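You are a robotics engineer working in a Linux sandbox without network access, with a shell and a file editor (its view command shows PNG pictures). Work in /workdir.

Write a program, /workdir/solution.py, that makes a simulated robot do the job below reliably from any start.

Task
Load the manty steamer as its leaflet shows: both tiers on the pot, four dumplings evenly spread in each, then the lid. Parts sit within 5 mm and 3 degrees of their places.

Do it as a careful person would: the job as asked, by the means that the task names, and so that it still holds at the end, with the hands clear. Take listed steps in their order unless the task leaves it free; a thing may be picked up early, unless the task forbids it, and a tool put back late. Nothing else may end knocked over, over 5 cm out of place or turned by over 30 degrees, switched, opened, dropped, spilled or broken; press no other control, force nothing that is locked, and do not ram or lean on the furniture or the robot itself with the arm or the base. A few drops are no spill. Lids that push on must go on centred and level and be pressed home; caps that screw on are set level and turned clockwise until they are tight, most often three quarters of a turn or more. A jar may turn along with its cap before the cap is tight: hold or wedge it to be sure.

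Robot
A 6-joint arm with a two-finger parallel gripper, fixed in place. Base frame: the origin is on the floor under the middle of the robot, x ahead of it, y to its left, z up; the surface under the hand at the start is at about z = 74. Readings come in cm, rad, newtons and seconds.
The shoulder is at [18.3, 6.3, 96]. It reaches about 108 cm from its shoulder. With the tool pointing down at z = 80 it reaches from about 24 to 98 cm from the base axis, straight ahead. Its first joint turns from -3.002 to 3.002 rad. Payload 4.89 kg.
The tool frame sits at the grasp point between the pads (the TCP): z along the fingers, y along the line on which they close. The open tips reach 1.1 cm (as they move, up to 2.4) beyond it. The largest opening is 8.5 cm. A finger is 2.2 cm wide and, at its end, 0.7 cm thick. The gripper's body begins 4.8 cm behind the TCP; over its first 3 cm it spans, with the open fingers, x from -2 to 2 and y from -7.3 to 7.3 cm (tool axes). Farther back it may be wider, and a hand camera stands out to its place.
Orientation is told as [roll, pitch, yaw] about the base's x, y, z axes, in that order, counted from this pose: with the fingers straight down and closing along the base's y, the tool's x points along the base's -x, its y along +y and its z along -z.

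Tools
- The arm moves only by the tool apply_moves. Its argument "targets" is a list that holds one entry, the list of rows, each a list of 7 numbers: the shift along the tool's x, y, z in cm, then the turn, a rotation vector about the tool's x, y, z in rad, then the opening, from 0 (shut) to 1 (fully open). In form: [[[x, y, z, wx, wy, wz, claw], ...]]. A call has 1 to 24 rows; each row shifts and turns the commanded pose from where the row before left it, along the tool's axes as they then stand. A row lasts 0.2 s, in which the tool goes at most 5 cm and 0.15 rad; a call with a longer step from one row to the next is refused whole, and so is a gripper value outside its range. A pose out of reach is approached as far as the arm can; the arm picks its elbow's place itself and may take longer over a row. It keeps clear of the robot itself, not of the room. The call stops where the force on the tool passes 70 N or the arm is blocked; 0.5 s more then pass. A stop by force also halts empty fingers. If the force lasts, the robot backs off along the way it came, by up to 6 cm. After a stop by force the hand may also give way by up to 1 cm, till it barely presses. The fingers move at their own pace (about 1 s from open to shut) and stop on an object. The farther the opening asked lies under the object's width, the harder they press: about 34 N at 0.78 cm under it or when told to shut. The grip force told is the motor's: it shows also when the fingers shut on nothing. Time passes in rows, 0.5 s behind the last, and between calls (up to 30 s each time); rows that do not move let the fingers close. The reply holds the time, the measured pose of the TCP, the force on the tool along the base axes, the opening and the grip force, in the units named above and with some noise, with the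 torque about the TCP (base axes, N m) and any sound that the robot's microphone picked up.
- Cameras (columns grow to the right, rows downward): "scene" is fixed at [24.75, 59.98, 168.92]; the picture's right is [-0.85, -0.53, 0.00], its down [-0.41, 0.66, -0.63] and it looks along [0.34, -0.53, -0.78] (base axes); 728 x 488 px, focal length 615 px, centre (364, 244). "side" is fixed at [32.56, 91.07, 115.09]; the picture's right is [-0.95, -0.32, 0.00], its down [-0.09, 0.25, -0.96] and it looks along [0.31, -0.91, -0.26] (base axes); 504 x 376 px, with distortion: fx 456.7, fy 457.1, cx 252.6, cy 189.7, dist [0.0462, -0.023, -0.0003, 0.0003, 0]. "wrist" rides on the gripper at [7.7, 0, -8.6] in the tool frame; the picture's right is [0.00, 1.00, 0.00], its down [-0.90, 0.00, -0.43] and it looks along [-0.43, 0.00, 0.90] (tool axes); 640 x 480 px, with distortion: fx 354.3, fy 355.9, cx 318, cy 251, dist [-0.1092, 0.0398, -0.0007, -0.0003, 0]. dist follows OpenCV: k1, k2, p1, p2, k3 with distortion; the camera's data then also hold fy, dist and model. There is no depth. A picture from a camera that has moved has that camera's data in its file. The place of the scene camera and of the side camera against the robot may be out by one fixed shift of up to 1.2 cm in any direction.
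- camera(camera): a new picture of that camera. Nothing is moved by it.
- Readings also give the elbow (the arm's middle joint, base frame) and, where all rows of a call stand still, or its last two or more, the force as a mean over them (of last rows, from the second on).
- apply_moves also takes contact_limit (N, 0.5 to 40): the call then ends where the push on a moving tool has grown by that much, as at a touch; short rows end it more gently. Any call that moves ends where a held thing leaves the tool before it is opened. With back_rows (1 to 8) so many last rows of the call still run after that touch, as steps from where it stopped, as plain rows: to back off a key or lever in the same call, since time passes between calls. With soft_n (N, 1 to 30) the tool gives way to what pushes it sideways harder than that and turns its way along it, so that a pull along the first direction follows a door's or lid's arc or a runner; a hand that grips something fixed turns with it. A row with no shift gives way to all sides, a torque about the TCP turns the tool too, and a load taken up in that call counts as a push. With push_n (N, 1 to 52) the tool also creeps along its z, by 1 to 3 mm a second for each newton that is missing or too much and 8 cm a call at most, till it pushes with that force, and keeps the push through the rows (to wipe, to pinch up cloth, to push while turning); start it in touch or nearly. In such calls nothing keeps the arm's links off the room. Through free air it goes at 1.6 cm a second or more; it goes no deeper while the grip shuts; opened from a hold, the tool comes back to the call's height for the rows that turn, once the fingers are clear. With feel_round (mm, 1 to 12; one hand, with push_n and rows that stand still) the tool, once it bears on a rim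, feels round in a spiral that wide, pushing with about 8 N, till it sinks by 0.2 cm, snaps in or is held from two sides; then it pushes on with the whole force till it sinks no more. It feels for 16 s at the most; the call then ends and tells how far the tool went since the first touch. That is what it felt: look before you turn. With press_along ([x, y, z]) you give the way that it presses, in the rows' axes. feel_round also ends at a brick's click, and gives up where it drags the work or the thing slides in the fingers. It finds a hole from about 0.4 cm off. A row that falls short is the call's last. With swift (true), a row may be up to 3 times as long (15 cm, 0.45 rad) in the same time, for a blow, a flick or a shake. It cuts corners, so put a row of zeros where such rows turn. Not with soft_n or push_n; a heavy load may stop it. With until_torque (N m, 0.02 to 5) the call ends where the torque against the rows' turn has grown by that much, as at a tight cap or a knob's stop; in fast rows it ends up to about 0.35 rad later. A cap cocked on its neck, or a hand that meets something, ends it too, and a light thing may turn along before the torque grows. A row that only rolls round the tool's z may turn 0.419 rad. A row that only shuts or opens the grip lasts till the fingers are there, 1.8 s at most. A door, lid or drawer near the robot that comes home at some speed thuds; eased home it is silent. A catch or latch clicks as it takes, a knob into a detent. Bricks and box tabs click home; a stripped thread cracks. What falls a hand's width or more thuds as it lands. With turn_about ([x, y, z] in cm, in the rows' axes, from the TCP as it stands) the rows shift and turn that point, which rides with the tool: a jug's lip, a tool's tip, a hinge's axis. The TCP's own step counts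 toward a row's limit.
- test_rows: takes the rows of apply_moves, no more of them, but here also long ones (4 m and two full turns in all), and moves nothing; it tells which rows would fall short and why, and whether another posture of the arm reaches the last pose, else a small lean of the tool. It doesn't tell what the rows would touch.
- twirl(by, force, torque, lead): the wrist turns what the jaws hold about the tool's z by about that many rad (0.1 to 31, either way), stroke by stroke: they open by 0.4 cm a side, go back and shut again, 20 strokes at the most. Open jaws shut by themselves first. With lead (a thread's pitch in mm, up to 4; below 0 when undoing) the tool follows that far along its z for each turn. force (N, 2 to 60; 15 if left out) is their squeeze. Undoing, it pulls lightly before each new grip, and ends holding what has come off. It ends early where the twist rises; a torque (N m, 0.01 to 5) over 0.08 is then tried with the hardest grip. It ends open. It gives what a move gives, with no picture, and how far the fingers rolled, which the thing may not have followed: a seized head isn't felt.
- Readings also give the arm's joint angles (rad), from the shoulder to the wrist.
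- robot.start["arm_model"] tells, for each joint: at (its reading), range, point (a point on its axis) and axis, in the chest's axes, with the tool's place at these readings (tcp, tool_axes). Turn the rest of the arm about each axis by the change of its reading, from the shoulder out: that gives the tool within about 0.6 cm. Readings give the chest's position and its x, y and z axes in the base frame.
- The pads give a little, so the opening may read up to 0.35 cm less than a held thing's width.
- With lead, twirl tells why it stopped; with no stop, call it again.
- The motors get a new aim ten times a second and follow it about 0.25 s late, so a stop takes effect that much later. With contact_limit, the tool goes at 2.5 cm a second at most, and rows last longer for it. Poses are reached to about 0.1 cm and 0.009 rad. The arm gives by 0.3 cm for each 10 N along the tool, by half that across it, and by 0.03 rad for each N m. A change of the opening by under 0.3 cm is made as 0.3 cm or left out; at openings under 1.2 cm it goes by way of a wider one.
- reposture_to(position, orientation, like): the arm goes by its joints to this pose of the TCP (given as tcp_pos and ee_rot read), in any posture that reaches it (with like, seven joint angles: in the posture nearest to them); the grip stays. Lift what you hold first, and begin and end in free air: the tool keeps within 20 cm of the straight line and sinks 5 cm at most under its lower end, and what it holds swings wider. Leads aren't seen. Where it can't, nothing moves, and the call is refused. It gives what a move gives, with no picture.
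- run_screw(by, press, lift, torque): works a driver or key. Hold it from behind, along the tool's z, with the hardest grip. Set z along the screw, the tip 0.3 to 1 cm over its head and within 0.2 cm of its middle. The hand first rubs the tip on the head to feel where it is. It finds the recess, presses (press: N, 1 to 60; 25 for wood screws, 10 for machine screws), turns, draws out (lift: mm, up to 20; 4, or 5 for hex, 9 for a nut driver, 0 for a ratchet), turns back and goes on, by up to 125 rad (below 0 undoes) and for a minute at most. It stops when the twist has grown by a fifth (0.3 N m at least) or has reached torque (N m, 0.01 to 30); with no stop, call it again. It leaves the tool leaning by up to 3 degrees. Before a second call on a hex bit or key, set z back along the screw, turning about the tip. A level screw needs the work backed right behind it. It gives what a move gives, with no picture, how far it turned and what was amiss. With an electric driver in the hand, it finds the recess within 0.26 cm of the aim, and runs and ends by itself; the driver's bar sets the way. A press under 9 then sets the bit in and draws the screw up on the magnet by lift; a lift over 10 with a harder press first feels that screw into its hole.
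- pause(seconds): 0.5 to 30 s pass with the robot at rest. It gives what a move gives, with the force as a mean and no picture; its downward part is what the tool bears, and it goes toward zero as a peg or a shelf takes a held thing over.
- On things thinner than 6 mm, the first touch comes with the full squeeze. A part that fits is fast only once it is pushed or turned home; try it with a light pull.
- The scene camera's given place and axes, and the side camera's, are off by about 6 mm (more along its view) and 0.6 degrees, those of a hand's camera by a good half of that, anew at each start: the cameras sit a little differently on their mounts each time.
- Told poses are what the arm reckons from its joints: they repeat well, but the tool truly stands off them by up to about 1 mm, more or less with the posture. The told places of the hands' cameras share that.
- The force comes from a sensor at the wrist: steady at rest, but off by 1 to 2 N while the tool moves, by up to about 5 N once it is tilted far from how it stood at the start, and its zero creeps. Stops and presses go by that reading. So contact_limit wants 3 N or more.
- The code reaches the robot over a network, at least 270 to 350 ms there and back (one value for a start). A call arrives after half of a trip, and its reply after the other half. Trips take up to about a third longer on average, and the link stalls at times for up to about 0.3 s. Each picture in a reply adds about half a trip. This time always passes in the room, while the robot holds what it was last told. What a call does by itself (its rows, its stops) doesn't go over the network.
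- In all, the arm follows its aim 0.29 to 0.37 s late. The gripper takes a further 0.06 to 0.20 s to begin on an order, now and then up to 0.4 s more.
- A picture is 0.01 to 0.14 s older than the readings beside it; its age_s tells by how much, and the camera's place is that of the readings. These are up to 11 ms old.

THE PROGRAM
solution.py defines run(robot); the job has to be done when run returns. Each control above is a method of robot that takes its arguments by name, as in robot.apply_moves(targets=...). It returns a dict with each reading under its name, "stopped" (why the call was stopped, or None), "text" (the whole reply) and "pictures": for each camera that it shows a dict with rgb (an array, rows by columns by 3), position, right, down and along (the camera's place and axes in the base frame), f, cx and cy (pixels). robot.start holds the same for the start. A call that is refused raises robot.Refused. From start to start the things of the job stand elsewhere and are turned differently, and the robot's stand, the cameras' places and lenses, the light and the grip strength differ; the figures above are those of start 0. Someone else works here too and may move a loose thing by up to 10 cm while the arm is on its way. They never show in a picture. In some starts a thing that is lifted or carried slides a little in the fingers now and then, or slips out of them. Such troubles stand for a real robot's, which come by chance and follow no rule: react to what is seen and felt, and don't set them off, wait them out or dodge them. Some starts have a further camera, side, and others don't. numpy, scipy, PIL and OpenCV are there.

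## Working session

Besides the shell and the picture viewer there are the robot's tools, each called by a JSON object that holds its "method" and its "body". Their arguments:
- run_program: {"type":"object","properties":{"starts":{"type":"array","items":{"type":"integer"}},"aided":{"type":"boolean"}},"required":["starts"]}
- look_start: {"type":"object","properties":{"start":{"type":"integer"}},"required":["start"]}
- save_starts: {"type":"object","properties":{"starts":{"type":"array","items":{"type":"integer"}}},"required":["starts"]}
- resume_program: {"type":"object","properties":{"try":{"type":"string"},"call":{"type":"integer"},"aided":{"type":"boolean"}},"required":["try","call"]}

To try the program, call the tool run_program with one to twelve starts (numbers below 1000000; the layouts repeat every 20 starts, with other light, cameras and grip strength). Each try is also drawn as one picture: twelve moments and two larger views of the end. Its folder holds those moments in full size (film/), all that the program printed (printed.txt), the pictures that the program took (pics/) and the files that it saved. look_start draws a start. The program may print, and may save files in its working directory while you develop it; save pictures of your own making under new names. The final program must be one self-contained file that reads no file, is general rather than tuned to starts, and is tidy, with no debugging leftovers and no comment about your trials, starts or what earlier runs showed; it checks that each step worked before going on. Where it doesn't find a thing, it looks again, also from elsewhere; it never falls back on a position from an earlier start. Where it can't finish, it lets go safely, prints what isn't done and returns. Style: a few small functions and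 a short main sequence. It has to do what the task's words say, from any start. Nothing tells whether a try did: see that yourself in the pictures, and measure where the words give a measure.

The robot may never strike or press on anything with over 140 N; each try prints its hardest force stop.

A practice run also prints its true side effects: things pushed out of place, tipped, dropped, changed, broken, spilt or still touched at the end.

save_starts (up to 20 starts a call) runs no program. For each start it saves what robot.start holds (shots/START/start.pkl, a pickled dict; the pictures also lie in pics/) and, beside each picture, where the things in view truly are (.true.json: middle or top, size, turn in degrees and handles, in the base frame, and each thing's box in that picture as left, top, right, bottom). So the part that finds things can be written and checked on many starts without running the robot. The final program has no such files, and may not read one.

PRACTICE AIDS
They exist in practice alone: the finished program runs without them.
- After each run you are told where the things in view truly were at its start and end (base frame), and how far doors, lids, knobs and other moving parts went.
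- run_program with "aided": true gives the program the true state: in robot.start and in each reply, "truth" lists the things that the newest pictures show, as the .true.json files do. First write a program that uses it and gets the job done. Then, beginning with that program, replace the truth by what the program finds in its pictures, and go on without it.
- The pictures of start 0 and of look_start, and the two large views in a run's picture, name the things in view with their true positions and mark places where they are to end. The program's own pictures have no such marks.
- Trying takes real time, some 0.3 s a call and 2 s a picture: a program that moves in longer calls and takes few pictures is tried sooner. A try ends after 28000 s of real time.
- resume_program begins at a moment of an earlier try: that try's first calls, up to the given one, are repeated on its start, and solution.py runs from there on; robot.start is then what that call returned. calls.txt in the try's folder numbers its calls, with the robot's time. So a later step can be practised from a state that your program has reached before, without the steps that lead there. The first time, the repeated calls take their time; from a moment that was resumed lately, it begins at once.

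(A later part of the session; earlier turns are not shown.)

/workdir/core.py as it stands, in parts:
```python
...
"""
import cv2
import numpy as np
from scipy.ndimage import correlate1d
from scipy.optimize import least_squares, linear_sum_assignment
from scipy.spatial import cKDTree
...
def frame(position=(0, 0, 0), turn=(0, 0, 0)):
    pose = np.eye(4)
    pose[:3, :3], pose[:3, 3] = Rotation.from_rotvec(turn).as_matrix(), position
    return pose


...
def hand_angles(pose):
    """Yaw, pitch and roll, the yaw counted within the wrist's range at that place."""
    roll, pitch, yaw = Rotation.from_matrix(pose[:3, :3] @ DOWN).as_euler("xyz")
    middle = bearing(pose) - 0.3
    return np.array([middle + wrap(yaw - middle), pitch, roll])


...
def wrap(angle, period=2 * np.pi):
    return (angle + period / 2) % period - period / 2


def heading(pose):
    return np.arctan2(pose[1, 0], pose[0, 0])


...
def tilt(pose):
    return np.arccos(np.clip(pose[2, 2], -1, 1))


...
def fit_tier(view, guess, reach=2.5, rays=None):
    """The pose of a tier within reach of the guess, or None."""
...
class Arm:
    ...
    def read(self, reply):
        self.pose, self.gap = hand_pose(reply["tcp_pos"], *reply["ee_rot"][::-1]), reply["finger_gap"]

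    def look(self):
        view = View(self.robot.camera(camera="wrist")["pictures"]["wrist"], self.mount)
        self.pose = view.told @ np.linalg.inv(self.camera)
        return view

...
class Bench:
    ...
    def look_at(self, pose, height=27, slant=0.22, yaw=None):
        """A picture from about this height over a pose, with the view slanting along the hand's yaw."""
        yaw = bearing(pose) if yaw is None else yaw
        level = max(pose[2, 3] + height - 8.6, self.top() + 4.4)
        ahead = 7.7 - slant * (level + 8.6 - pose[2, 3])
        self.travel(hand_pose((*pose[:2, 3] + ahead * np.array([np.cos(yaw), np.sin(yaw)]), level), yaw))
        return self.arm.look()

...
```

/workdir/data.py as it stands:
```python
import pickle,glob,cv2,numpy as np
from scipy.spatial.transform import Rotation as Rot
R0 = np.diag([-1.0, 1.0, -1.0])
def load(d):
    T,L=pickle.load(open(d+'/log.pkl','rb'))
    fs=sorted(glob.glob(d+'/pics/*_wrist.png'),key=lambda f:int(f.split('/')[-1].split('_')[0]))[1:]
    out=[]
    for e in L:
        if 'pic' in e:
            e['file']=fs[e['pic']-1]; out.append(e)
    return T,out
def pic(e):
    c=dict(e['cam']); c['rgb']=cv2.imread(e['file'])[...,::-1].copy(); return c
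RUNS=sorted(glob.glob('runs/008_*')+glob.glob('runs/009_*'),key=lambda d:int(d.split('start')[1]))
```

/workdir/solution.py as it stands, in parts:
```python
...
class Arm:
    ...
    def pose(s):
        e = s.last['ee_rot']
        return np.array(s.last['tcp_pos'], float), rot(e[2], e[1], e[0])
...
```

```bash
cd /workdir && sed -n 380,800p core.py
```

```text
    def __init__(self, robot):
        self.robot, self.mount, self.opening, self.held = robot, np.eye(4), 8.5, None
        self.read(robot.start)
        self.camera = np.linalg.inv(self.pose) @ View(robot.start["pictures"]["wrist"], self.mount).told

    def read(self, reply):
        self.pose, self.gap = hand_pose(reply["tcp_pos"], *reply["ee_rot"][::-1]), reply["finger_gap"]

    def look(self):
        view = View(self.robot.camera(camera="wrist")["pictures"]["wrist"], self.mount)
        self.pose = view.told @ np.linalg.inv(self.camera)
        return view

    def rows(self, goals, step, turn=0.14):
        """Rows along straight legs through the goals; the hand turns about what it holds."""
        pivot, path = frame() if self.held is None else frame(self.held[:3, 3]), [self.pose]
        for goal in goals:
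            start, end = (np.r_[(pose @ pivot)[:3, 3], hand_angles(pose)] for pose in (path[-1], goal))
            count = int(max(np.linalg.norm((end - start)[:3]) / step, np.abs(end - start)[3:].sum() / turn)) + 1
            path += [hand_pose(state[:3], *state[3:]) @ np.linalg.inv(pivot)
                     for state in np.linspace(start, end, count + 1)[1:]]
        steps = (np.linalg.inv(one) @ other for one, other in zip(path, path[1:]))
        return [[*map(float, step[:3, 3]), *map(float, Rotation.from_matrix(step[:3, :3]).as_rotvec()),
                 self.opening / 8.5] for step in steps]

    def send(self, rows, **options):
        """Runs the rows and tells whether they ended early."""
        for first in range(0, len(rows), 24):
            reply = self.robot.apply_moves(targets=[rows[first:first + 24]], **options)
            self.read(reply)
            if self.held is not None and (self.gap < 0.15 or "left the tool" in (reply["stopped"] or "")):
                self.held = None
                raise Setback("it has slipped out of the fingers")
            if reply["stopped"] or "out of reach" in reply["text"]:
                return True
        return False

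    def move(self, *goals):
        """Goes through the goals and tells whether the hand has arrived."""
        step = 4.5 if self.held is None else 3.0
        self.send(self.rows(goals, step) + [[0, 0, 0, 0, 0, 0, self.opening / 8.5]])
        return np.linalg.norm(self.pose[:3, 3] - goals[-1][:3, 3]) < 0.6

    def feel(self, goal, step):
        """Creeps to the goal and tells whether something was touched on the way."""
        return self.send(self.rows([goal], step), contact_limit=4.5)

    def reaches(self, goal):
        rows = self.rows([raised(goal, 6), goal], 20, 0.6)
        return "every row is in reach" in self.robot.test_rows(targets=[rows])["text"]

    def grip(self, opening):
        self.opening = opening
        self.send([[0, 0, 0, 0, 0, 0, opening / 8.5]])

    def take(self, hand, part, kind):
        """Goes down to this pose of the hand and shuts the fingers on the part."""
        if self.feel(hand, 2) or np.linalg.norm(self.pose[:3, 3] - hand[:3, 3]) > 0.5:
            raise Setback(f"the fingers were stopped on the way to the {kind.name}")
        self.grip(0)
        if not kind.gaps[0] < self.gap < kind.gaps[1]:
            self.grip(kind.opening)
            raise Setback(f"the fingers have missed the {kind.name}")
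        self.held = np.linalg.inv(self.pose) @ part

    def set_down(self, hand, kind, play=0.5):
        """Lowers what is held, and lets go only if it is felt to rest at the height of this pose."""
        touched = self.feel(raised(hand, play + 0.3), 2) or self.feel(raised(hand, -play - 0.3), 0.2)
        rests = touched and self.pose[2, 3] < hand[2, 3] + play
        if rests:
            self.held = None
            self.grip(kind.opening)
        self.move(raised(self.pose, 5))
        return rests

    def withdraw(self):
        """Puts down whatever is still held, right where it is, and goes up."""
        if self.held is not None:
            self.held, width = None, self.gap
            self.feel(raised(self.pose, TABLE + 2.5 - self.pose[2, 3]), 2)
            self.grip(min(width + 2, 8.5))
        self.move(raised(self.pose, max(TABLE + 30 - self.pose[2, 3], 0)))


def hand_points(opening):
    """Points on the fingers, the gripper's body, the camera and the wrist, in the tool's axes."""
    side, depths = opening / 2, np.array([2.15, 1, 0, -1, -2, -3, -4, -4.8, -6.5, -8])
    thick = np.interp(-depths, (1, 3, 4.8, 7.8, 8), (1.1, 1.5, 2, 2, 4))
    wide = side + np.interp(-depths, (-2, 1, 3, 4.8), (0.75, 1.3, 2.6, 3.05))
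    points = [(x * u, y * v, z) for x, y, z in zip(thick, wide, depths)
              for u in (-1, 0, 1) for v in ((-1, 1) if z > -4.5 else (-1, -0.5, 0, 0.5, 1))]
    camera = [(x, y, -6.5) for x in (6, 10) for y in (-3, 0, 3)]
    return np.vstack([points, camera, circle(16) * 15 - (0, 0, 20)])


def clearance(points, rings):
    """For each set of points, its distance from upright rings (x, y, inner radius, outer radius, top)."""
    room = np.full(len(points), np.inf)
    for x, y, inner, outer, top in rings:
        radius = np.hypot(points[..., 0] - x, points[..., 1] - y)
        room = np.minimum(room, np.maximum(np.maximum(inner - radius, radius - outer), points[..., 2] - top).min(1))
    return room


# ---------------------------------------------------------------- the kinds of parts

class Tier:
    """Pinched by its wall, well away from the handles."""
    name, stand, seat, opening, gaps, hang = "tier", 0.25, -0.6, 2.5, (0.15, 1.0), 5.0
    turns = (0, np.pi)
    grasps = [frame(turn=(0, 0, angle + half)) @ hand_pose((8.9, 0, 4.65), side)
              for angle in np.radians(np.arange(36, 145, 18)) for half in (0, np.pi) for side in (-np.pi / 2, np.pi / 2)]
    fit, see = staticmethod(fit_tier), staticmethod(see_tiers)


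class Lid:
    """Taken by its knob."""
    name, stand, seat, opening, gaps, hang = "lid", 1.22, 0.37, 6.0, (2.6, 3.6), 6.2
    turns = np.arange(12) * np.pi / 6
    grasps = [hand_pose((0, 0, 5.0), yaw) for yaw in turns]
    fit, see = staticmethod(fit_lid), staticmethod(see_lids)


class Dumpling:
    """Taken round its belly, with the fingers closing level and the hand leaning as needed."""
    name, opening, gaps, hang = "dumpling", 6.0, (3.3, 5.1), 2.8
    leans = [hand_pose((0, 0, 0), yaw, pitch)
             for yaw in np.radians(np.arange(0, 360, 10)) for pitch in np.radians(np.arange(-55, 56, 5))]


class Stack:
    """The pot with the tiers that sit on it."""
    name = "pot"


# ---------------------------------------------------------------- the bench

class Bench:
    """What is known of the things on the table, the looking that keeps it true, and the ways between them."""

    def __init__(self, arm):
        self.arm, self.table, self.white, self.tiers_on, self.surveys = arm, TABLE, np.ones(3), 0, 0
        self.known = {Stack: [], Tier: [], Lid: [], Dumpling: []}
        self.inside, self.homes, self.spare, self.failed = [], {}, [], []

    def top(self):
        return self.table + POT_HEIGHT + self.tiers_on * (TIER_HEIGHT + Tier.seat)

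    def in_stack(self, pose):
        return any(apart(pose, rim) < RIM_RADIUS for rim in self.known[Stack]) and pose[2, 3] > self.table + 5

    def see(self, kind, view):
        if kind is Stack and self.tiers_on:
            tiers = see_tiers(view, self.top() - TIER_HEIGHT)
            return [levelled(tier, self.top()) for tier in tiers if abs(tier[2, 3] + TIER_HEIGHT - self.top()) < 1]
        if kind is Stack:
            return see_pots(view, self.top())
        if kind is Dumpling:
            return [pose for pose in see_dumplings(view, self.white, self.table + 2.5) if not self.in_stack(pose)]
        return [pose for pose in kind.see(view, self.table + kind.stand) if not self.in_stack(pose)]

    def travel(self, goal, hang=2.4):
        """Goes up, across above everything, and down to the goal."""
        height = max(self.arm.pose[2, 3], goal[2, 3], self.top() + hang + 2)
        start, end = (raised(pose, height - pose[2, 3]) for pose in (self.arm.pose, goal))
        return self.arm.move(start, end, goal)

    def look_at(self, pose, height=27, slant=0.22, yaw=None):
        """A picture from about this height over a pose, with the view slanting along the hand's yaw."""
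        yaw = bearing(pose) if yaw is None else yaw
        level = max(pose[2, 3] + height - 8.6, self.top() + 4.4)
        ahead = 7.7 - slant * (level + 8.6 - pose[2, 3])
        self.travel(hand_pose((*pose[:2, 3] + ahead * np.array([np.cos(yaw), np.sin(yaw)]), level), yaw))
        return self.arm.look()

    def survey(self):
        """Looks over the whole table, from other places than the last time."""
        self.arm.opening, views = 8.5, []
        for x, y in SURVEYS[self.surveys % 2]:
            self.travel(hand_pose((x, y, self.table + 44), 0))
            views.append(self.arm.look())
        self.surveys += 1
        for kind in self.known:
            seen = [(apart(pose, view.pose), pose) for view in views for pose in self.see(kind, view)]
            fresh = []
            for _, pose in sorted(seen, key=lambda entry: entry[0]):
                if all(apart(pose, other) > 3.5 for other in fresh):
                    fresh.append(pose)
            self.known[kind] = fresh or (self.known[kind] if kind is Stack else [])

    def likeliest(self, kind):
        """The known part of this kind to go for next: upright before tilted, then near before far."""
        centre = self.known[Stack][0] if self.known[Stack] else frame()
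        return min(self.known[kind], key=lambda pose: (tilt(pose) > 0.2, apart(pose, centre)), default=None)

    def locate(self, kind):
        """A part of this kind, measured from right above it, and the picture of it."""
        lost = False
        for _ in range(6):
            if lost or not self.known[kind]:
                self.survey()
            if (guess := self.likeliest(kind)) is None:
                continue
            view = self.look_at(guess, 22, 0.1) if kind is Dumpling else self.look_at(guess)
            seen = [pose for pose in self.see(kind, view) if apart(pose, guess) < 12]
            others = [pose for pose in self.known[kind]
                      if apart(pose, guess) > 11 and all(apart(pose, new) > 3.5 for new in seen)]
            lost = kind is Stack and not seen
            self.known[kind] = [guess] if lost else seen + others
            if seen and apart(self.likeliest(kind), guess) < 3:
                return self.likeliest(kind), view
        raise Setback(f"no {kind.name} is to be seen")

    def forget(self, kind, part):
        self.known[kind] = [pose for pose in self.known[kind] if apart(pose, part) > 2]
        self.inside = [pose for pose in self.inside if apart(pose, part) > 2]

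    def obstacles(self, place):
        """Upright rings that stand for the known things, leaving out the one at this place."""
        rings = []
        for rim in self.known[Stack] + [raised(tier, TIER_HEIGHT) for tier in self.known[Tier] if apart(tier, place) > 0]:
            x, y, z = rim[:3, 3]
            rings.append((x, y, 8.8, 12, z + 0.2) if apart(rim, place) < 8 else (x, y, 0, 9.2, z + 0.2))
            rings += [(*carry(rim, (u, v, 0))[:2], 0, 1.7, z - 0.9) for u in (-10.5, 10.5) for v in (-1, 1)]
        for lid in self.known[Lid]:
            steps = ((9.2, 1.3), (6, 2.6), (1.7, 4.5)) if apart(lid, place) > 0 else ()
            rings += [(*lid[:2, 3], 0, radius, lid[2, 3] + rise) for radius, rise in steps]
        return rings + [(*pose[:2, 3], 0, 2.4, pose[2, 3] + 1.8)
                        for pose in self.known[Dumpling] + self.inside if apart(pose, place) > 2]

    def choose(self, kind, place, hands, costs=0, ground=()):
        """The best of these poses of the hand that keeps clear of things and is in reach, or None."""
        hands = np.array(hands)
        points = hand_points(kind.opening) @ hands[:, :3, :3].transpose(0, 2, 1) + hands[:, None, :3, 3]
        room = clearance(points, self.obstacles(place))
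        twist = np.abs([wrap(hand_angles(hand)[0] - bearing(hand) + 0.3) for hand in hands])
        stretch = np.maximum(np.abs(np.hypot(hands[:, 0, 3], hands[:, 1, 3]) - 62) - 20, 0)
        costs = costs + 0.15 * np.maximum(1.5 - room, 0) + 0.02 * twist + 0.01 * stretch
        for failed in self.failed:
            costs = costs + 0.3 * (np.linalg.norm((hands - failed) * (1, 1, 1, 0.2), axis=(1, 2)) < 0.8)
        fits = (room > 0.1) & (twist < 2.75) & (clearance(points, [(0, 0, 0, 999, self.table), *ground]) > -0.1)
        ranked = [hands[index] for index in np.argsort(costs) if fits[index]]
        return next((hand for hand in ranked[:30] if self.arm.reaches(hand)), None)

    def pick(self, kind, part, hand, refit):
        """Takes the part, after a last look from just above it."""
        if hand is None:
            raise Setback(f"there is no room to take the {kind.name}")
        self.arm.opening = kind.opening
        self.failed.append(hand)
        if not self.travel(hand @ frame((0, 0, -6.5))):
            raise Setback(f"the hand does not get to the {kind.name}")
        now = refit(self.arm.look(), part)
        if now is None or apart(now, part) > 1:
            self.failed.pop()
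            raise Setback(f"the {kind.name} is no longer where it was")
        self.arm.take(now @ np.linalg.inv(part) @ hand, now, kind)
        self.failed.pop()
        self.forget(kind, part)


# ---------------------------------------------------------------- the steps
# Each looks, tells whether its work is done, and otherwise makes one move towards that.

def calibrate(bench):
    """Finds the camera's true mount, the table's height and the light's colour from views of a tier."""
    tier, view = bench.locate(Tier)
    views = [view]
    for yaw, pitch, roll in ((-0.2, 0.4, 0), (-1.6, 0.1, 0), (1.0, 0.3, 0.25), (-0.2, 0.2, -0.35)):
        turned = hand_pose((0, 0, 0), bearing(tier) + yaw, pitch, roll)
        bench.travel(frame(tier[:3, 3] - carry(turned @ bench.arm.camera, (0, -4.5, 30))) @ turned)
        views.append(bench.arm.look())
    fits = [fit_tier(view, tier, 4) for view in views]
    if any(fit is None for fit in fits):
        raise Setback("the tier does not show in every view")
    fits = [fit @ frame(turn=(0, 0, 0)) for fit in fits]
    matches = [match_holes(view.pose, spots(view, fit), fit, 0.15) for view, fit in zip(views, fits)]

    def misfit(values):
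        mount, pose = frame(values[:3], values[3:6]), frame(values[6:9], (0, 0, values[9]))
        return np.concatenate([(on_plane(view.told @ mount, rays, pose) - holes)[:, :2].ravel()
                               for view, (rays, holes) in zip(views, matches)])
    fit = least_squares(misfit, [0] * 6 + [*tier[:3, 3], heading(tier)], loss="soft_l1", f_scale=0.03)
    if np.sqrt(np.mean(fit.fun ** 2)) > 0.04:
        raise Setback("the views of the tier do not agree")
    bench.arm.mount, bench.table = frame(fit.x[:3], fit.x[3:6]), fit.x[8] - Tier.stand
    floors = [view.sample(view.rgb, pose, grid(20, 0.25)) + 4 for view, pose in zip(views, fits)]
    bench.white = np.nanmedian([floor / floor[..., 1:2] for floor in floors], axis=(0, 1, 2))
    bench.surveys = 0
    bench.survey()
    return True


def put_cover(bench, kind, goal, on_stack):
    """Brings the held tier or lid to the goal; tells whether it was let go there."""
    arm = bench.arm
    hands = [goal @ frame(turn=(0, 0, turn)) @ np.linalg.inv(arm.held) for turn in kind.turns]
    if (hand := bench.choose(kind, goal, hands)) is None:
        return False
    goal = hand @ arm.held
    aside = 0.7 * (goal[:3, 3] - hand[:3, 3]) * (1, 1, 0) * on_stack
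    if not bench.travel(frame(aside + (0, 0, 3.5)) @ hand, kind.hang):
        return False
    view = arm.look()
    if (seen := kind.fit(view, arm.pose @ arm.held)) is not None:
        arm.held = np.linalg.inv(arm.pose) @ seen
    if on_stack and kind is Tier:
        rim, share = fit_ring(view, bench.known[Stack][0], RIM_RADIUS, bead, LEVEL)
        print("rim", share, rim[:2, 3] - bench.known[Stack][0][:2, 3])
        if share < 0.25 or apart(rim, goal) > 0.5:
            return False
    hand = goal @ np.linalg.inv(arm.held)
    return arm.move(raised(hand, 3)) and arm.set_down(hand, kind)


def move_cover(bench, kind, part, on_stack):
    """Moves a tier or the lid onto the stack, or else to where it stood on the table."""
    hand = bench.choose(kind, part, [part @ grasp for grasp in kind.grasps])
    bench.pick(kind, part, hand, kind.fit)
    seat, home = raised(bench.known[Stack][0], kind.seat), bench.homes[kind]
    if on_stack and any(put_cover(bench, kind, seat, True) for _ in range(2)):
        return
    if not any(put_cover(bench, kind, home, False) for _ in range(2)):
        raise Setback(f"the {kind.name} does not come to rest")
    bench.known[kind].append(home)


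def cover(bench, kind):
    """Seats a tier or the lid on the stack."""
    if kind in bench.homes:
        seat = raised(bench.known[Stack][0], kind.seat)
        view = bench.look_at(seat, 31)
        parts = [kind.fit(view, pose) for pose in kind.see(view, seat[2, 3])]
        for part in (pose for pose in parts if pose is not None and pose[2, 3] > seat[2, 3] - 3):
            seated = tilt(part) < 0.04 and abs(part[2, 3] - seat[2, 3]) < 0.35
            askew = kind is Tier and apart(part, seat) < 2 and abs(wrap(heading(part) - heading(seat), np.pi)) > 0.022
            print("cover", np.degrees(tilt(part)), part[:3, 3] - seat[:3, 3], np.degrees(wrap(heading(part) - heading(seat), np.pi)))
            if seated and not askew:
                del bench.homes[kind]
                bench.tiers_on, bench.inside = bench.tiers_on + 1, []
                bench.known[Stack] = [levelled(part, bench.top())]
                return True
            move_cover(bench, kind, part, seated)
            return False
    if not bench.tiers_on:
        bench.locate(Stack)
    elif not fill(bench):
        return False
    part, _ = bench.locate(kind)
    bench.homes[kind] = levelled(part, bench.table + kind.stand)
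    move_cover(bench, kind, part, True)
    return False


def size_up(bench, dumpling, view):
    """The pose of a dumpling that shows no knot from above, from its outlines seen all round."""
    views = [view] + [bench.look_at(dumpling, 20, 0.55, bearing(dumpling) + yaw) for yaw in (1.8, -0.3, -2.4)]
    belly = carry(dumpling, (0, 0, -BELLY))
    axes = np.vstack([circle(8) * 0.7 - (0, 0, 0.7), circle(4) * 0.7 + (0, 0, 0.7), [(0, 0, 1)]])
    fits = [fit_dumpling(views, aimed(belly - BELLY * axis, axis), ALL) for axis in axes]
    pose, matches = max(fits, key=lambda fit: sum(fit[1]))
    print("size_up", np.degrees(tilt(pose)), pose[:3, 2], pose[:3, 3], matches)
    if np.median(matches) < 0.55:
        bench.forget(Dumpling, dumpling)
        raise Setback("what looked like a dumpling is none")
    return pose


def pick_dumpling(bench, dumpling, view):
    """Takes a dumpling as nearly along its axis as there is room for."""
    if tilt(dumpling) > np.pi / 2:
        dumpling = size_up(bench, dumpling, view)
    if tilt(dumpling) < 0.2:
        dumpling = frame(dumpling[:3, 3])
    belly, points = carry(dumpling, (0, 0, BELLY)), grid(8, 0.6)
    board = levelled(dumpling, bench.table + BOARD)
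    wood = view.sample(view.hue, board, points) > np.log(bench.white[0] / bench.white[2]) + 0.4
    ground = [(x, y, 0, 0.45, z) for x, y, z in carry(board, points[wood])]
    ground.append((*bench.known[Stack][0][:2, 3], 0, RIM_RADIUS, bench.top() - TIER_HEIGHT))
    options = [(lean, back) for lean in Dumpling.leans for back in (1.35, 1.75)]
    hands = [frame(belly - back * lean[:3, 2]) @ lean for lean, back in options]
    costs = [np.arccos(np.clip(-lean[:3, 2] @ dumpling[:3, 2], -1, 1)) + back / 2 for lean, back in options]

    def refit(close, guess):
        pose, matches = fit_dumpling([close], guess, SHIFT)
        return fit_dumpling([view, close], pose, SHIFT)[0] if matches[0] > 0.45 and apart(pose, guess) < 0.6 else None
    bench.pick(Dumpling, dumpling, bench.choose(Dumpling, dumpling, hands, np.array(costs), ground), refit)
    bench.arm.held[1, 3] = -BELLY * bench.arm.held[1, 2]
    if tilt(dumpling) == 0 and not bench.in_stack(dumpling):
        bench.spare.append(raised(dumpling, -bulge(-1)))


def dumpling_hand(bench, spot, most_tilt):
    """The pose of the hand that stands the held dumpling most nearly upright on a free spot, or None."""
    if any(apart(spot, other) < 4.8 for other in bench.known[Dumpling] + bench.inside):
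        return None
    hands, tilts = [], []
    for lean in Dumpling.leans:
        dumpling = lean @ bench.arm.held
        if tilt(dumpling) < most_tilt:
            hands.append(frame(spot[:3, 3] + (0, 0, bulge(-dumpling[2, 2])) - dumpling[:3, 3]) @ lean)
            tilts.append(tilt(dumpling))
    ground = [(*spot[:2, 3], 0, 15, spot[2, 3])]
    return bench.choose(Dumpling, spot, hands, np.array(tilts), ground) if hands else None


def put_in_tier(bench, place):
    """Stands the held dumpling on its place in the top tier; tells whether it was let go there."""
    arm, rim = bench.arm, bench.known[Stack][0]
    floor = raised(rim, -TIER_HEIGHT)
    if (hand := dumpling_hand(bench, floor @ frame(place), 0.25)) is None:
        return False
    if apart(arm.pose, rim) > 23:
        low = raised(arm.pose, bench.table + 10.5 - arm.pose[2, 3])
        gate = frame((*(rim[:2, 3] - low[:2, 3]) * (1 - 23 / apart(low, rim)), 0)) @ low
        arm.move(low, gate)
    bench.look_at(floor, 20, 0.1, hand_angles(hand)[0])
    now = fit_tier(arm.look(), floor, 12)
    if now is None:
        return False
    bench.known[Stack] = [levelled(now, bench.top())]
```

```bash
cd /workdir && sed -n 800,870p core.py; ls; ls runs | tail -30
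```

```text
    bench.known[Stack] = [levelled(now, bench.top())]
    hand = levelled(now, floor[2, 3]) @ np.linalg.inv(floor) @ hand
    return bench.travel(raised(hand, 4), Dumpling.hang) and arm.set_down(hand, Dumpling, 0.7)


def put_aside(bench):
    """Stands the held dumpling as upright as may be where one was taken before."""
    middle = frame(np.mean([pose[:3, 3] for pose in bench.spare + bench.known[Dumpling]], axis=0))
    for spot in sorted(bench.spare, key=lambda pose: apart(pose, middle)):
        hand = dumpling_hand(bench, spot, np.pi)
        if hand is not None and bench.travel(raised(hand, 4), Dumpling.hang) and bench.arm.set_down(hand, Dumpling, 1.5):
            bench.known[Dumpling].append(raised(spot, bulge(-1)))
            return
    raise Setback("there is no spot to put the dumpling down")


def fill(bench):
    """Gets four dumplings to stand on their places in the top tier."""
    rim, view = bench.locate(Stack)
    floor = raised(rim, -TIER_HEIGHT)
    height = floor[2, 3] + bulge(-1)
    bench.inside = [pose for pose in see_dumplings(view, bench.white, height) if bench.in_stack(pose)]
    spots_seen = np.array([view.ground(height, view.pixels(pose[:3, 3]))[:2, 3] for pose in bench.inside])
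    errors = np.linalg.norm(spots_seen.reshape(-1, 1, 2) - carry(floor, PLACES)[:, :2], axis=2)
    pairs = list(zip(*linear_sum_assignment(errors ** 2)))
    print("fill", [(round(errors[one, place], 2), round(np.degrees(tilt(bench.inside[one])))) for one, place in pairs])
    wrong = [(one, place) for one, place in pairs if errors[one, place] > 0.3 or tilt(bench.inside[one]) > 0.25]
    if wrong:
        one, place = max(wrong, key=lambda pair: errors[pair] + bench.inside[pair[0]][2, 3])
        pick_dumpling(bench, bench.inside[one], view)
    elif len(pairs) < 4:
        place = min(set(range(4)) - {place for _, place in pairs})
        pick_dumpling(bench, *bench.locate(Dumpling))
    else:
        return True
    if not put_in_tier(bench, PLACES[place]):
        put_aside(bench)
    return False


def persist(bench, step, arguments, tries):
    """Repeats a step until it sees its work done."""
    for _ in range(tries):
        try:
            if step(bench, *arguments):
                return True
        except (Setback, bench.arm.robot.Refused) as trouble:
            print(f"Trying again: {trouble}.")
            bench.arm.withdraw()
    return False


def run(robot):
    bench = Bench(Arm(robot))
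    steps = [("find the parts", calibrate, (), 4),
             ("seat the first tier", cover, (Tier,), 8),
             ("fill the first tier", fill, (), 16),
             ("seat the second tier", cover, (Tier,), 10),
             ("fill the second tier", fill, (), 16),
             ("put on the lid", cover, (Lid,), 10)]
    while steps and persist(bench, *steps[0][1:]):
        print("Done:", steps.pop(0)[0])
    bench.arm.withdraw()
    if steps:
        print("Not done:", ", ".join(step[0] for step in steps))
an1.py
an2.py
an3.py
an4.py
collect.py
core.py
data.py
e1.py
e2.py
e3.py
e4.py
e5.py
e6.py
e7.py
e8.py
e9.py
ev.py
lib0.py
mont.py
mounts.pkl
p1.py
p2.py
p3.py
p4.py
p5.py
pics
runs
shots
showlog.py
solution.py
start0
t.py
v
vision.py
002_start6
003_start6
004_start6
005_start0
006_start1
006_start10
006_start11
006_start12
006_start13
006_start2
006_start3
006_start4
006_start5
006_start7
006_start8
006_start9
007_start4
008_start1
009_start10
009_start11
009_start12
009_start13
009_start14
009_start2
009_start3
009_start4
009_start5
009_start7
009_start8
009_start9
```

View /workdir/start0/pics/000_scene.png

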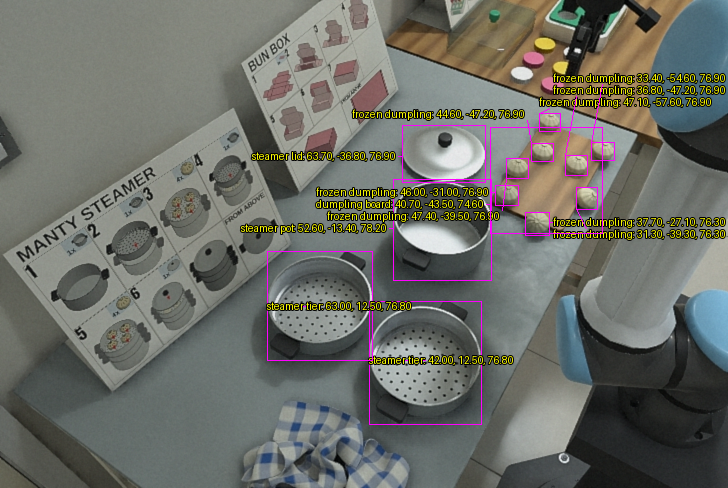

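```bash
cd /workdir && python3 - <<'EOF'
s=open('core.py').read()
s=s.replace("    fits = [fit @ frame(turn=(0, 0, 0)) for fit in fits]\n","")
s=s.replace("""    bench.look_at(floor, 20, 0.1, hand_angles(hand)[0])
    now = fit_tier(arm.look(), floor, 12)
""","""    now = fit_tier(bench.look_at(floor, 20, 0.1, hand_angles(hand)[0]), floor, 12)
""")
open('core.py','w').write(s)
EOF
cp core.py solution.py; python3 -c "import solution"
```

```text
(no output)
```

{"method": "run_program", "body": {"starts": [20]}}

```text
start 20: the program ran to its end; ended at 478 s after 248 calls; force stops 0; side effects: none; picture: runs/011_start20/film.png
truly, at the start (base frame, cm): steamer pot middle [52.6, -13.4, 78.2], turned -88.0 degrees; steamer tier middle [42.0, 12.5, 76.8], turned -90.0 degrees; frozen dumpling middle [46.0, -31.0, 76.9], turned -87.0 degrees; frozen dumpling middle [47.4, -39.5, 76.9], turned 44.0 degrees; frozen dumpling middle [44.6, -47.2, 76.9], turned -176.0 degrees; frozen dumpling middle [47.1, -57.6, 76.9], turned -157.0 degrees; steamer tier middle [63.0, 12.5, 76.8], turned -90.0 degrees; frozen dumpling middle [37.7, -27.1, 76.3], turned 52.0 degrees; frozen dumpling middle [31.3, -39.3, 76.3], turned 96.0 degrees; frozen dumpling middle [36.8, -47.2, 76.9], turned 12.0 degrees; frozen dumpling middle [33.4, -54.6, 76.9], turned 36.0 degrees; steamer lid middle [63.7, -36.8, 76.9], turned -88.0 degrees; checked towel middle [46.9, 37.2, 76.0], its own corners [[43.9, 44.1, 74.1], [56.3, 39.1, 74.1], [58.5, 29.7, 74.1], [36.6, 35.2, 74.2]], 22% lying open; steamer leaflet middle [87.6, 21.8, 88.3], turned -99.0 degrees
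truly, at the end (base frame, cm): steamer pot middle [52.6, -13.4, 78.2], turned -88.0 degrees; steamer tier middle [52.5, -13.4, 88.9], turned -88.0 degrees; frozen dumpling middle [49.3, -16.9, 88.2], turned 124.0 degrees; frozen dumpling middle [55.9, -16.6, 83.6], turned 65.0 degrees; frozen dumpling middle [49.3, -16.8, 83.6], turned -86.0 degrees; frozen dumpling middle [49.1, -10.3, 83.6], turned -127.0 degrees; steamer tier middle [52.5, -13.4, 84.3], turned -88.0 degrees; frozen dumpling middle [55.5, -10.0, 88.2], turned 0.0 degrees; frozen dumpling middle [49.1, -10.2, 88.2], turned 55.0 degrees; frozen dumpling middle [55.7, -10.0, 83.6], turned 132.0 degrees; frozen dumpling middle [56.0, -16.6, 88.2], turned 75.0 degrees; steamer lid middle [52.5, -13.5, 93.6], turned -56.0 degrees
truly, parts that move: light switch rocker turns from -7 (shut) to 7 (open) degrees: 7 at the start, 7 to 7 on the way, 7 at the end
Done: find the parts
rim 0.5 [0.10837705 0.02258405]
cover 0.08890639904153151 [-0.00614789 -0.00520745 -0.00560924] 0.18680981334838054
Done: seat the first tier
fill []
fill [(np.float64(0.05), 0)]
fill [(np.float64(0.08), 1), (np.float64(0.07), 0)]
fill [(np.float64(0.08), 1), (np.float64(0.05), 2), (np.float64(0.07), 0)]
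fill [(np.float64(0.1), 1), (np.float64(0.1), 1), (np.float64(0.06), 2), (np.float64(0.07), 0)]
Done: fill the first tier
fill [(np.float64(0.1), 0), (np.float64(0.09), 1), (np.float64(0.06), 1), (np.float64(0.07), 0)]
rim 0.525 [0.0628327  0.02295754]
cover 0.04351027307765821 [ 0.05115322  0.01728405 -0.01789197] 0.10872714472683838
Done: seat the second tier
fill []
fill [(np.float64(0.05), 0)]
fill [(np.float64(0.05), 1), (np.float64(0.05), 0)]
fill [(np.float64(0.06), 1), (np.float64(0.21), 2), (np.float64(0.06), 1)]
fill [(np.float64(0.06), 1), (np.float64(0.05), 1), (np.float64(0.2), 2), (np.float64(0.05), 0)]
Done: fill the second tier
fill [(np.float64(0.06), 0), (np.float64(0.05), 1), (np.float64(0.2), 2), (np.float64(0.06), 0)]
cover 1.6329657562132314 [-0.04018653 -0.03008375  0.15080679] 87.65375580853915
Done: put on the lid
```

View /workdir/runs/011_start20/film.png

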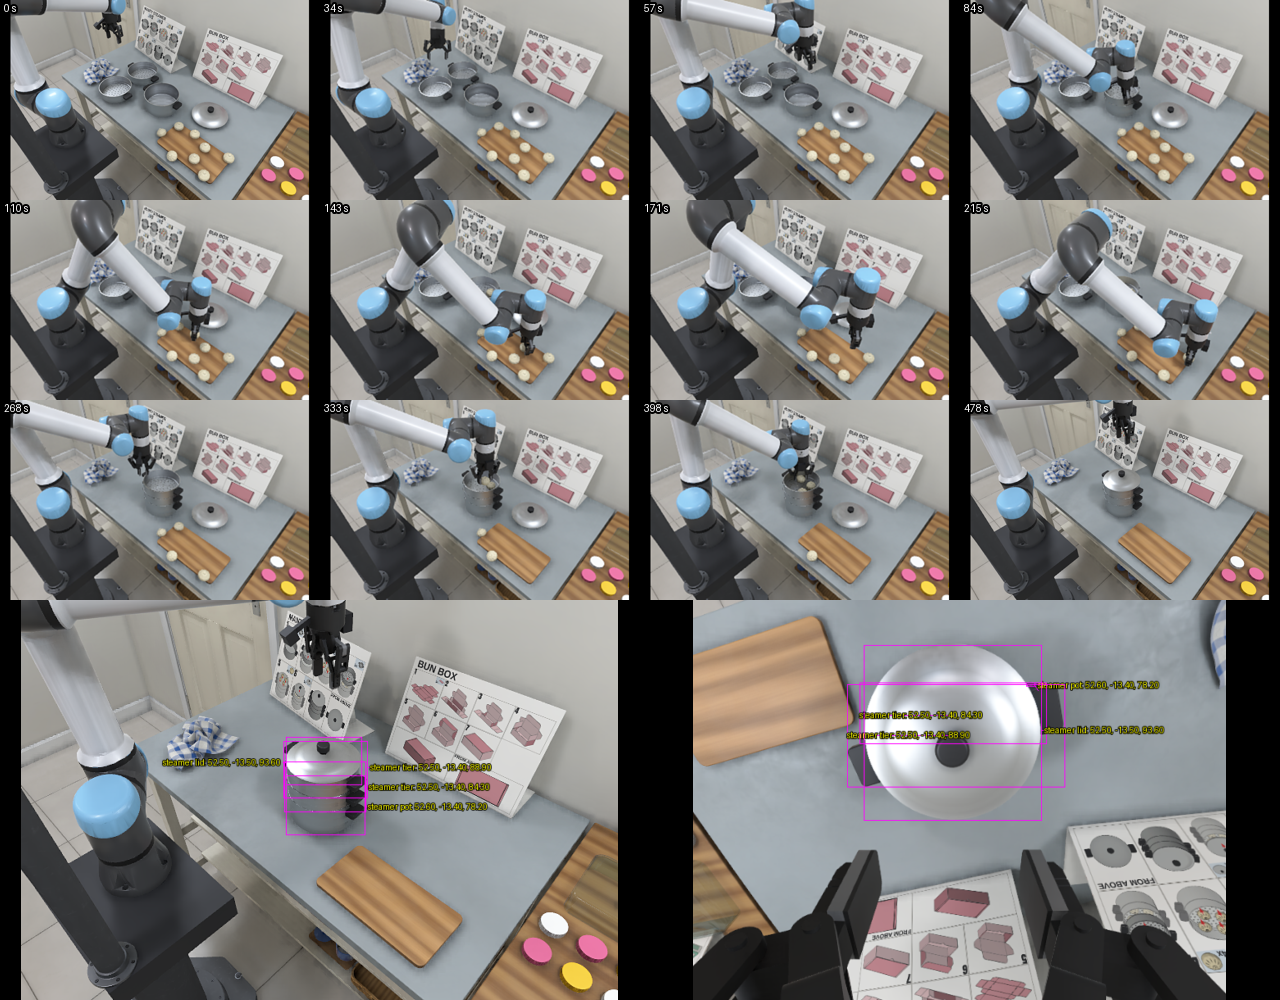

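```bash
cd /workdir; ls runs/011_start20; head -60 runs/011_start20/calls.txt | cut -c1-220; ls runs/011_start20/pics | wc -l
```

```text
calls.txt
film
film.png
pics
printed.txt
solution.py
1 2.6 s apply_moves
2 2.9 s camera
3 5.9 s apply_moves
4 6.2 s camera
5 9.3 s apply_moves
6 9.6 s camera
7 16.9 s apply_moves
8 17.2 s camera
9 20.1 s apply_moves
10 20.3 s camera
11 23.2 s apply_moves
12 23.5 s camera
13 27.8 s apply_moves
14 28.1 s camera
15 33.9 s apply_moves
16 35.0 s apply_moves
17 35.3 s camera
18 39.7 s apply_moves
19 40.0 s camera
20 43.9 s apply_moves
21 44.2 s camera
22 47.3 s apply_moves
23 47.6 s camera
24 50.6 s apply_moves
25 50.9 s camera
26 56.8 s apply_moves
27 57.1 s camera
28 60.5 s apply_moves
29 60.8 s camera
30 63.7 s apply_moves
31 64.0 s camera
32 64.6 s test_rows
33 68.3 s apply_moves
34 68.6 s camera
35 72.2 s apply_moves
36 73.9 s apply_moves
37 74.2 s test_rows
38 77.9 s apply_moves
39 78.2 s camera
40 80.1 s apply_moves
41 81.9 s apply_moves
42 84.0 s apply_moves
43 85.5 s apply_moves
44 87.0 s apply_moves
45 89.6 s apply_moves
46 89.9 s camera
47 92.0 s apply_moves
48 92.2 s camera
49 96.6 s apply_moves
50 96.9 s camera
51 99.1 s apply_moves
52 99.4 s camera
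53 101.7 s apply_moves
54 102.0 s camera
55 103.2 s test_rows
56 106.0 s apply_moves
57 106.3 s camera
58 110.0 s apply_moves
59 112.3 s apply_moves
60 112.6 s test_rows
146
```

```bash
cd /workdir && python3 - <<'EOF'
import json,glob
for s in range(20):
    T={}
    for f in glob.glob(f'shots/{s}/pics/*.true.json'):
        d=json.load(open(f))
        items=d if isinstance(d,list) else d.get('things',d)
        for t in items:
            if 'steamer' in t['name'] and 'leaflet' not in t['name']:
                T[(t['name'],tuple(t.get('middle',t.get('top'))))]=t
    print(s,[(k[0][8:],k[1][:2],v.get('turn', v.get('turned'))) for k,v in T.items()])
print(list(T.values())[0])
EOF
ls v | head -80
```

```text
a.jpg
a.png
b.jpg
crops.pkl
leaf.png
m.png
rect0.png
rect1.png
rect2.png
rect3.png
rect4.png
rect5.png
rect6.png
scene0.jpg
scene1.jpg
wrist0.jpg
wrist1.jpgTraceback (most recent call last):
  File "<stdin>", line 9, in <module>
TypeError: 'NoneType' object is not iterable
```

```bash
cd /workdir && head -c 1500 shots/3/pics/000_scene.true.json; echo; cat ev.py
```

```text
{"time_s": 0.0, "things": [{"name": "steamer pot", "centre": [69.6, -15.8, 78.2], "size": [23.8, 18.3, 8.5], "yaw": -89.0, "tilt": 0, "foot_top_z": [74.0, 82.5], "box": [324, 176, 420, 259]}, {"name": "steamer tier", "centre": [51.8, 11.3, 76.8], "size": [23.8, 18.3, 5.6], "yaw": -95.0, "tilt": 0, "foot_top_z": [74.0, 79.6], "box": [181, 169, 269, 233]}, {"name": "frozen dumpling", "centre": [54.6, -32.4, 76.9], "size": [4.6, 4.6, 3.4], "yaw": 90.0, "tilt": 0, "foot_top_z": [75.2, 78.6], "box": [355, 285, 382, 309]}, {"name": "frozen dumpling", "centre": [54.6, -39.8, 76.9], "size": [4.6, 4.6, 3.4], "yaw": 137.0, "tilt": 0, "foot_top_z": [75.2, 78.6], "box": [384, 307, 412, 332]}, {"name": "frozen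 dumpling", "centre": [54.6, -47.2, 76.9], "size": [4.6, 4.6, 3.4], "yaw": -176.0, "tilt": 0, "foot_top_z": [75.2, 78.6], "box": [415, 331, 445, 358]}, {"name": "frozen dumpling", "centre": [60.4, -59.2, 75.7], "size": [4.6, 4.6, 3.4], "yaw": -74.0, "tilt": 0, "foot_top_z": [74.0, 77.4], "box": [497, 361, 529, 390]}, {"name": "steamer tier", "centre": [75.2, 13.3, 76.8], "size": [23.8, 18.3, 5.6], "yaw": -95.0, "tilt": 0, "foot_top_z": [74.0, 79.6], "box": [269, 136, 346, 191]}, {"name": "frozen dumpling", "centre": [41.4, -32.2, 76.3], "size": [4.6, 4.6, 3.4], "yaw": 102.0, "tilt": 37, "foot_top_z": [73.3, 79.4], "box": [294, 319, 322, 348]}, {"name": "frozen dumpling", "centre": [46.8, -39.8, 76.9], "size": [4.6, 4.6, 3.4], "yaw": -35.0, "tilt": 0, "foot_top_z": [75.2, 78.6], "box"
from data import *
from core import *
import time
np.set_printoptions(precision=2,suppress=True,linewidth=200)
MOUNT={d:m[0] for d,m in pickle.load(open('mounts.pkl','rb')).items()}
def things(e,name): return [t for t in e['truth'] if name in t['name'] and 'board' not in t['name'] and 'centre' in t]
def wrap(a,per=360): return (a+per/2)%per-per/2
def stats(name,a):
    a=np.array(a,float); print('%-8s n=%d'%(name,len(a)),'mean',a.mean(0),'sd',a.std(0),'min',a.min(0),'max',a.max(0))
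def crop(v,c,half=4,size=240):
    p=v.pixels(c); s=size/2/(half*355/np.linalg.norm(v.pose[:3,3]-c))
    M=np.array([[s,0,size/2-s*p[0]],[0,s,size/2-s*p[1]]])
    return cv2.warpAffine(v.rgb.astype(np.uint8),M,(size,size),flags=cv2.INTER_CUBIC),M
def white_of(d,E):
    x=pickle.load(open('mounts.pkl','rb'))[d][1]; v=View(pic(E[8]),MOUNT[d])
    c=np.nanmedian(v.sample(v.rgb,carry(frame(x[:3]),HOLES[None]*0.9)),(0,1))+4
    return c/c[1]
```

View /workdir/v/leaf.png

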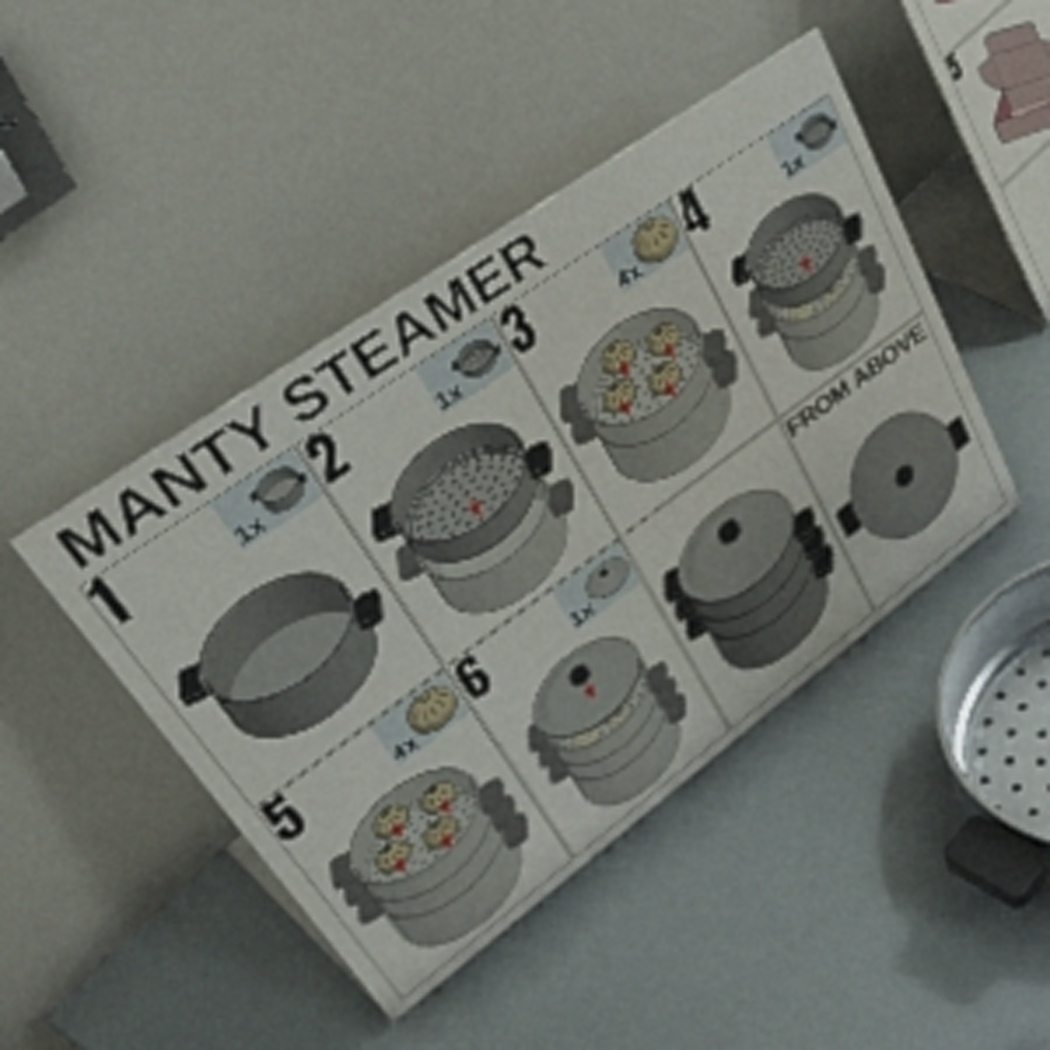

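```bash
cd /workdir && python3 - <<'EOF'
import json,glob
for s in range(20):
    T={}
    for f in glob.glob(f'shots/{s}/pics/*.true.json'):
        for t in json.load(open(f))['things']:
            if 'steamer' in t['name'] and 'leaflet' not in t['name']:
                T[(t['name'],tuple(t['centre']))]=t
    print(s,[(k[0][8:],k[1][:2],v['yaw']) for k,v in sorted(T.items())])
EOF
cat runs/011_start20/printed.txt | head -5; ls runs/011_start20/pics | head; cat runs/011_start20/pics/*010*json | head -c 1200
```

```text
0 [('lid', (63.7, -36.8), -88.0), ('pot', (52.6, -13.4), -88.0), ('tier', (42.0, 12.5), -90.0), ('tier', (63.0, 12.5), -90.0)]
1 [('lid', (57.8, -51.0), 159.0), ('pot', (55.5, -24.7), -87.0), ('tier', (35.8, 7.6), -92.0), ('tier', (56.8, 9.4), -93.0)]
2 [('lid', (74.5, -44.1), 160.0), ('pot', (70.5, -19.1), 8.0), ('tier', (51.2, 8.0), -87.0), ('tier', (75.9, 2.6), -178.0)]
3 [('lid', (74.3, -43.7), -97.0), ('pot', (69.6, -15.8), -89.0), ('tier', (51.8, 11.3), -95.0), ('tier', (75.2, 13.3), -95.0)]
4 [('lid', (65.4, -56.5), -23.0), ('pot', (53.6, -29.0), -84.0), ('tier', (42.0, -2.5), -90.0), ('tier', (65.8, -1.7), -8.0)]
5 [('lid', (78.9, -46.4), -70.0), ('pot', (68.2, -14.5), -90.0), ('tier', (56.7, 11.7), -87.0), ('tier', (79.6, 13.8), -90.0)]
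6 [('lid', (61.7, -50.1), -113.0), ('pot', (47.7, -18.9), -89.0), ('tier', (36.8, 7.5), -88.0), ('tier', (60.0, 9.8), -88.0)]
7 [('lid', (73.5, -51.7), -4.0), ('pot', (69.0, -18.1), -18.0), ('tier', (52.4, 8.6), -89.0), ('tier', (73.0, 7.5), -90.0)]
8 [('lid', (75.1, -38.9), -70.0), ('pot', (62.1, -15.0), -173.0), ('tier', (51.6, 10.2), -87.0), ('tier', (75.7, 6.8), -179.0)]
9 [('lid', (63.8, -41.5), -104.0), ('pot', (50.4, -14.2), -93.0), ('tier', (41.1, 12.6), -87.0), ('tier', (63.7, 16.0), -90.0)]
10 [('lid', (81.1, -32.5), -116.0), ('pot', (70.9, -7.2), 178.0), ('tier', (56.4, 18.6), -94.0), ('tier', (81.2, 16.1), -171.0)]
11 [('lid', (74.2, -37.0), 45.0), ('pot', (64.2, -8.2), -92.0), ('tier', (51.1, 18.1), -93.0), ('tier', (74.2, 19.7), -90.0)]
12 [('lid', (61.8, -48.6), 100.0), ('pot', (53.0, -23.7), -93.0), ('tier', (42.6, 3.8), -92.0), ('tier', (65.8, 3.7), -81.0)]
13 [('lid', (66.5, -39.1), -178.0), ('pot', (64.7, -13.4), 2.0), ('tier', (46.4, 13.7), -93.0), ('tier', (67.9, 12.6), -88.0)]
14 [('lid', (60.1, -43.7), -50.0), ('pot', (50.7, -14.0), -91.0), ('tier', (35.2, 14.0), -88.0), ('tier', (58.2, 14.2), -94.0)]
15 [('lid', (65.3, -50.2), 17.0), ('pot', (52.9, -24.3), -91.0), ('tier', (41.9, 3.0), -81.0), ('tier', (69.1, 3.7), -85.0)]
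16 [('lid', (68.9, -44.6), -94.0), ('pot', (56.8, -20.0), -90.0), ('tier', (47.2, 7.5), -89.0), ('tier', (69.8, 8.2), -91.0)]
17 [('lid', (71.2, -58.6), -118.0), ('pot', (63.0, -29.4), -91.0), ('tier', (47.2, -2.3), -88.0), ('tier', (68.0, -2.5), -90.0)]
18 [('lid', (71.0, -37.3), -137.0), ('pot', (58.3, -8.3), -92.0), ('tier', (45.1, 18.1), -90.0), ('tier', (69.2, 19.7), -95.0)]
19 [('lid', (67.9, -54.6), -168.0), ('pot', (66.6, -25.8), 100.0), ('tier', (47.0, 2.5), -90.0), ('tier', (68.0, 2.5), -90.0)]
Done: find the parts
rim 0.5 [0.10837705 0.02258405]
cover 0.08890639904153151 [-0.00614789 -0.00520745 -0.00560924] 0.18680981334838054
Done: seat the first tier
fill []
000_scene.json
000_scene.png
000_side.json
000_side.png
000_wrist.json
000_wrist.png
002_wrist.json
002_wrist.png
005_wrist.json
005_wrist.png
{"position": [56.88, 10.85, 101.32], "right": [-0.1875, 0.9822, -0.0017], "down": [0.8854, 0.1698, 0.4327], "along": [0.4254, 0.0796, -0.9015], "f": 354.3, "cx": 318.0, "cy": 251.0, "fy": 355.9, "dist": [-0.1092, 0.0398, -0.0007, -0.0003, 0], "model": "radial", "age_s": 0.107}
```

```bash
cd /workdir && python3 - <<'EOF'
s=open('core.py').read()
s=s.replace('''print("rim", share, rim[:2, 3] - bench.known[Stack][0][:2, 3])''','''print("rim", round(share, 2), (rim[:2, 3] - bench.known[Stack][0][:2, 3]).round(2))''')
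s=s.replace('''print("cover", np.degrees(tilt(part)), part[:3, 3] - seat[:3, 3], np.degrees(wrap(heading(part) - heading(seat), np.pi)))''','''print("cover", np.r_[np.degrees(tilt(part)), part[:3, 3] - seat[:3, 3], np.degrees(wrap(heading(part) - heading(seat), np.pi))].round(2))''')
s=s.replace('''print("size_up", np.degrees(tilt(pose)), pose[:3, 2], pose[:3, 3], matches)''','''print("size_up", np.r_[np.degrees(tilt(pose)), pose[:3, 2], pose[:3, 3], matches].round(2))''')
s=s.replace('''    print("fill", [(round(errors[one, place], 2), round(np.degrees(tilt(bench.inside[one])))) for one, place in pairs])
''','')
s=s.replace('''    if wrong:
''','''    if wrong or len(pairs) == 4: print("fill", *[f"{errors[one, place]:.2f}/{np.degrees(tilt(bench.inside[one])):.0f}" for one, place in pairs])
    if wrong:
''')
s=s.replace('''print("Done:", steps.pop(0)[0])''','''steps.pop(0)''')
s=s.replace('''import cv2
import numpy as np
''','''import cv2
import numpy as np
np.set_printoptions(suppress=True)
''')
open('core.py','w').write(s)
EOF
cp core.py solution.py; python3 -c "import solution"
```

```text
(no output)
```

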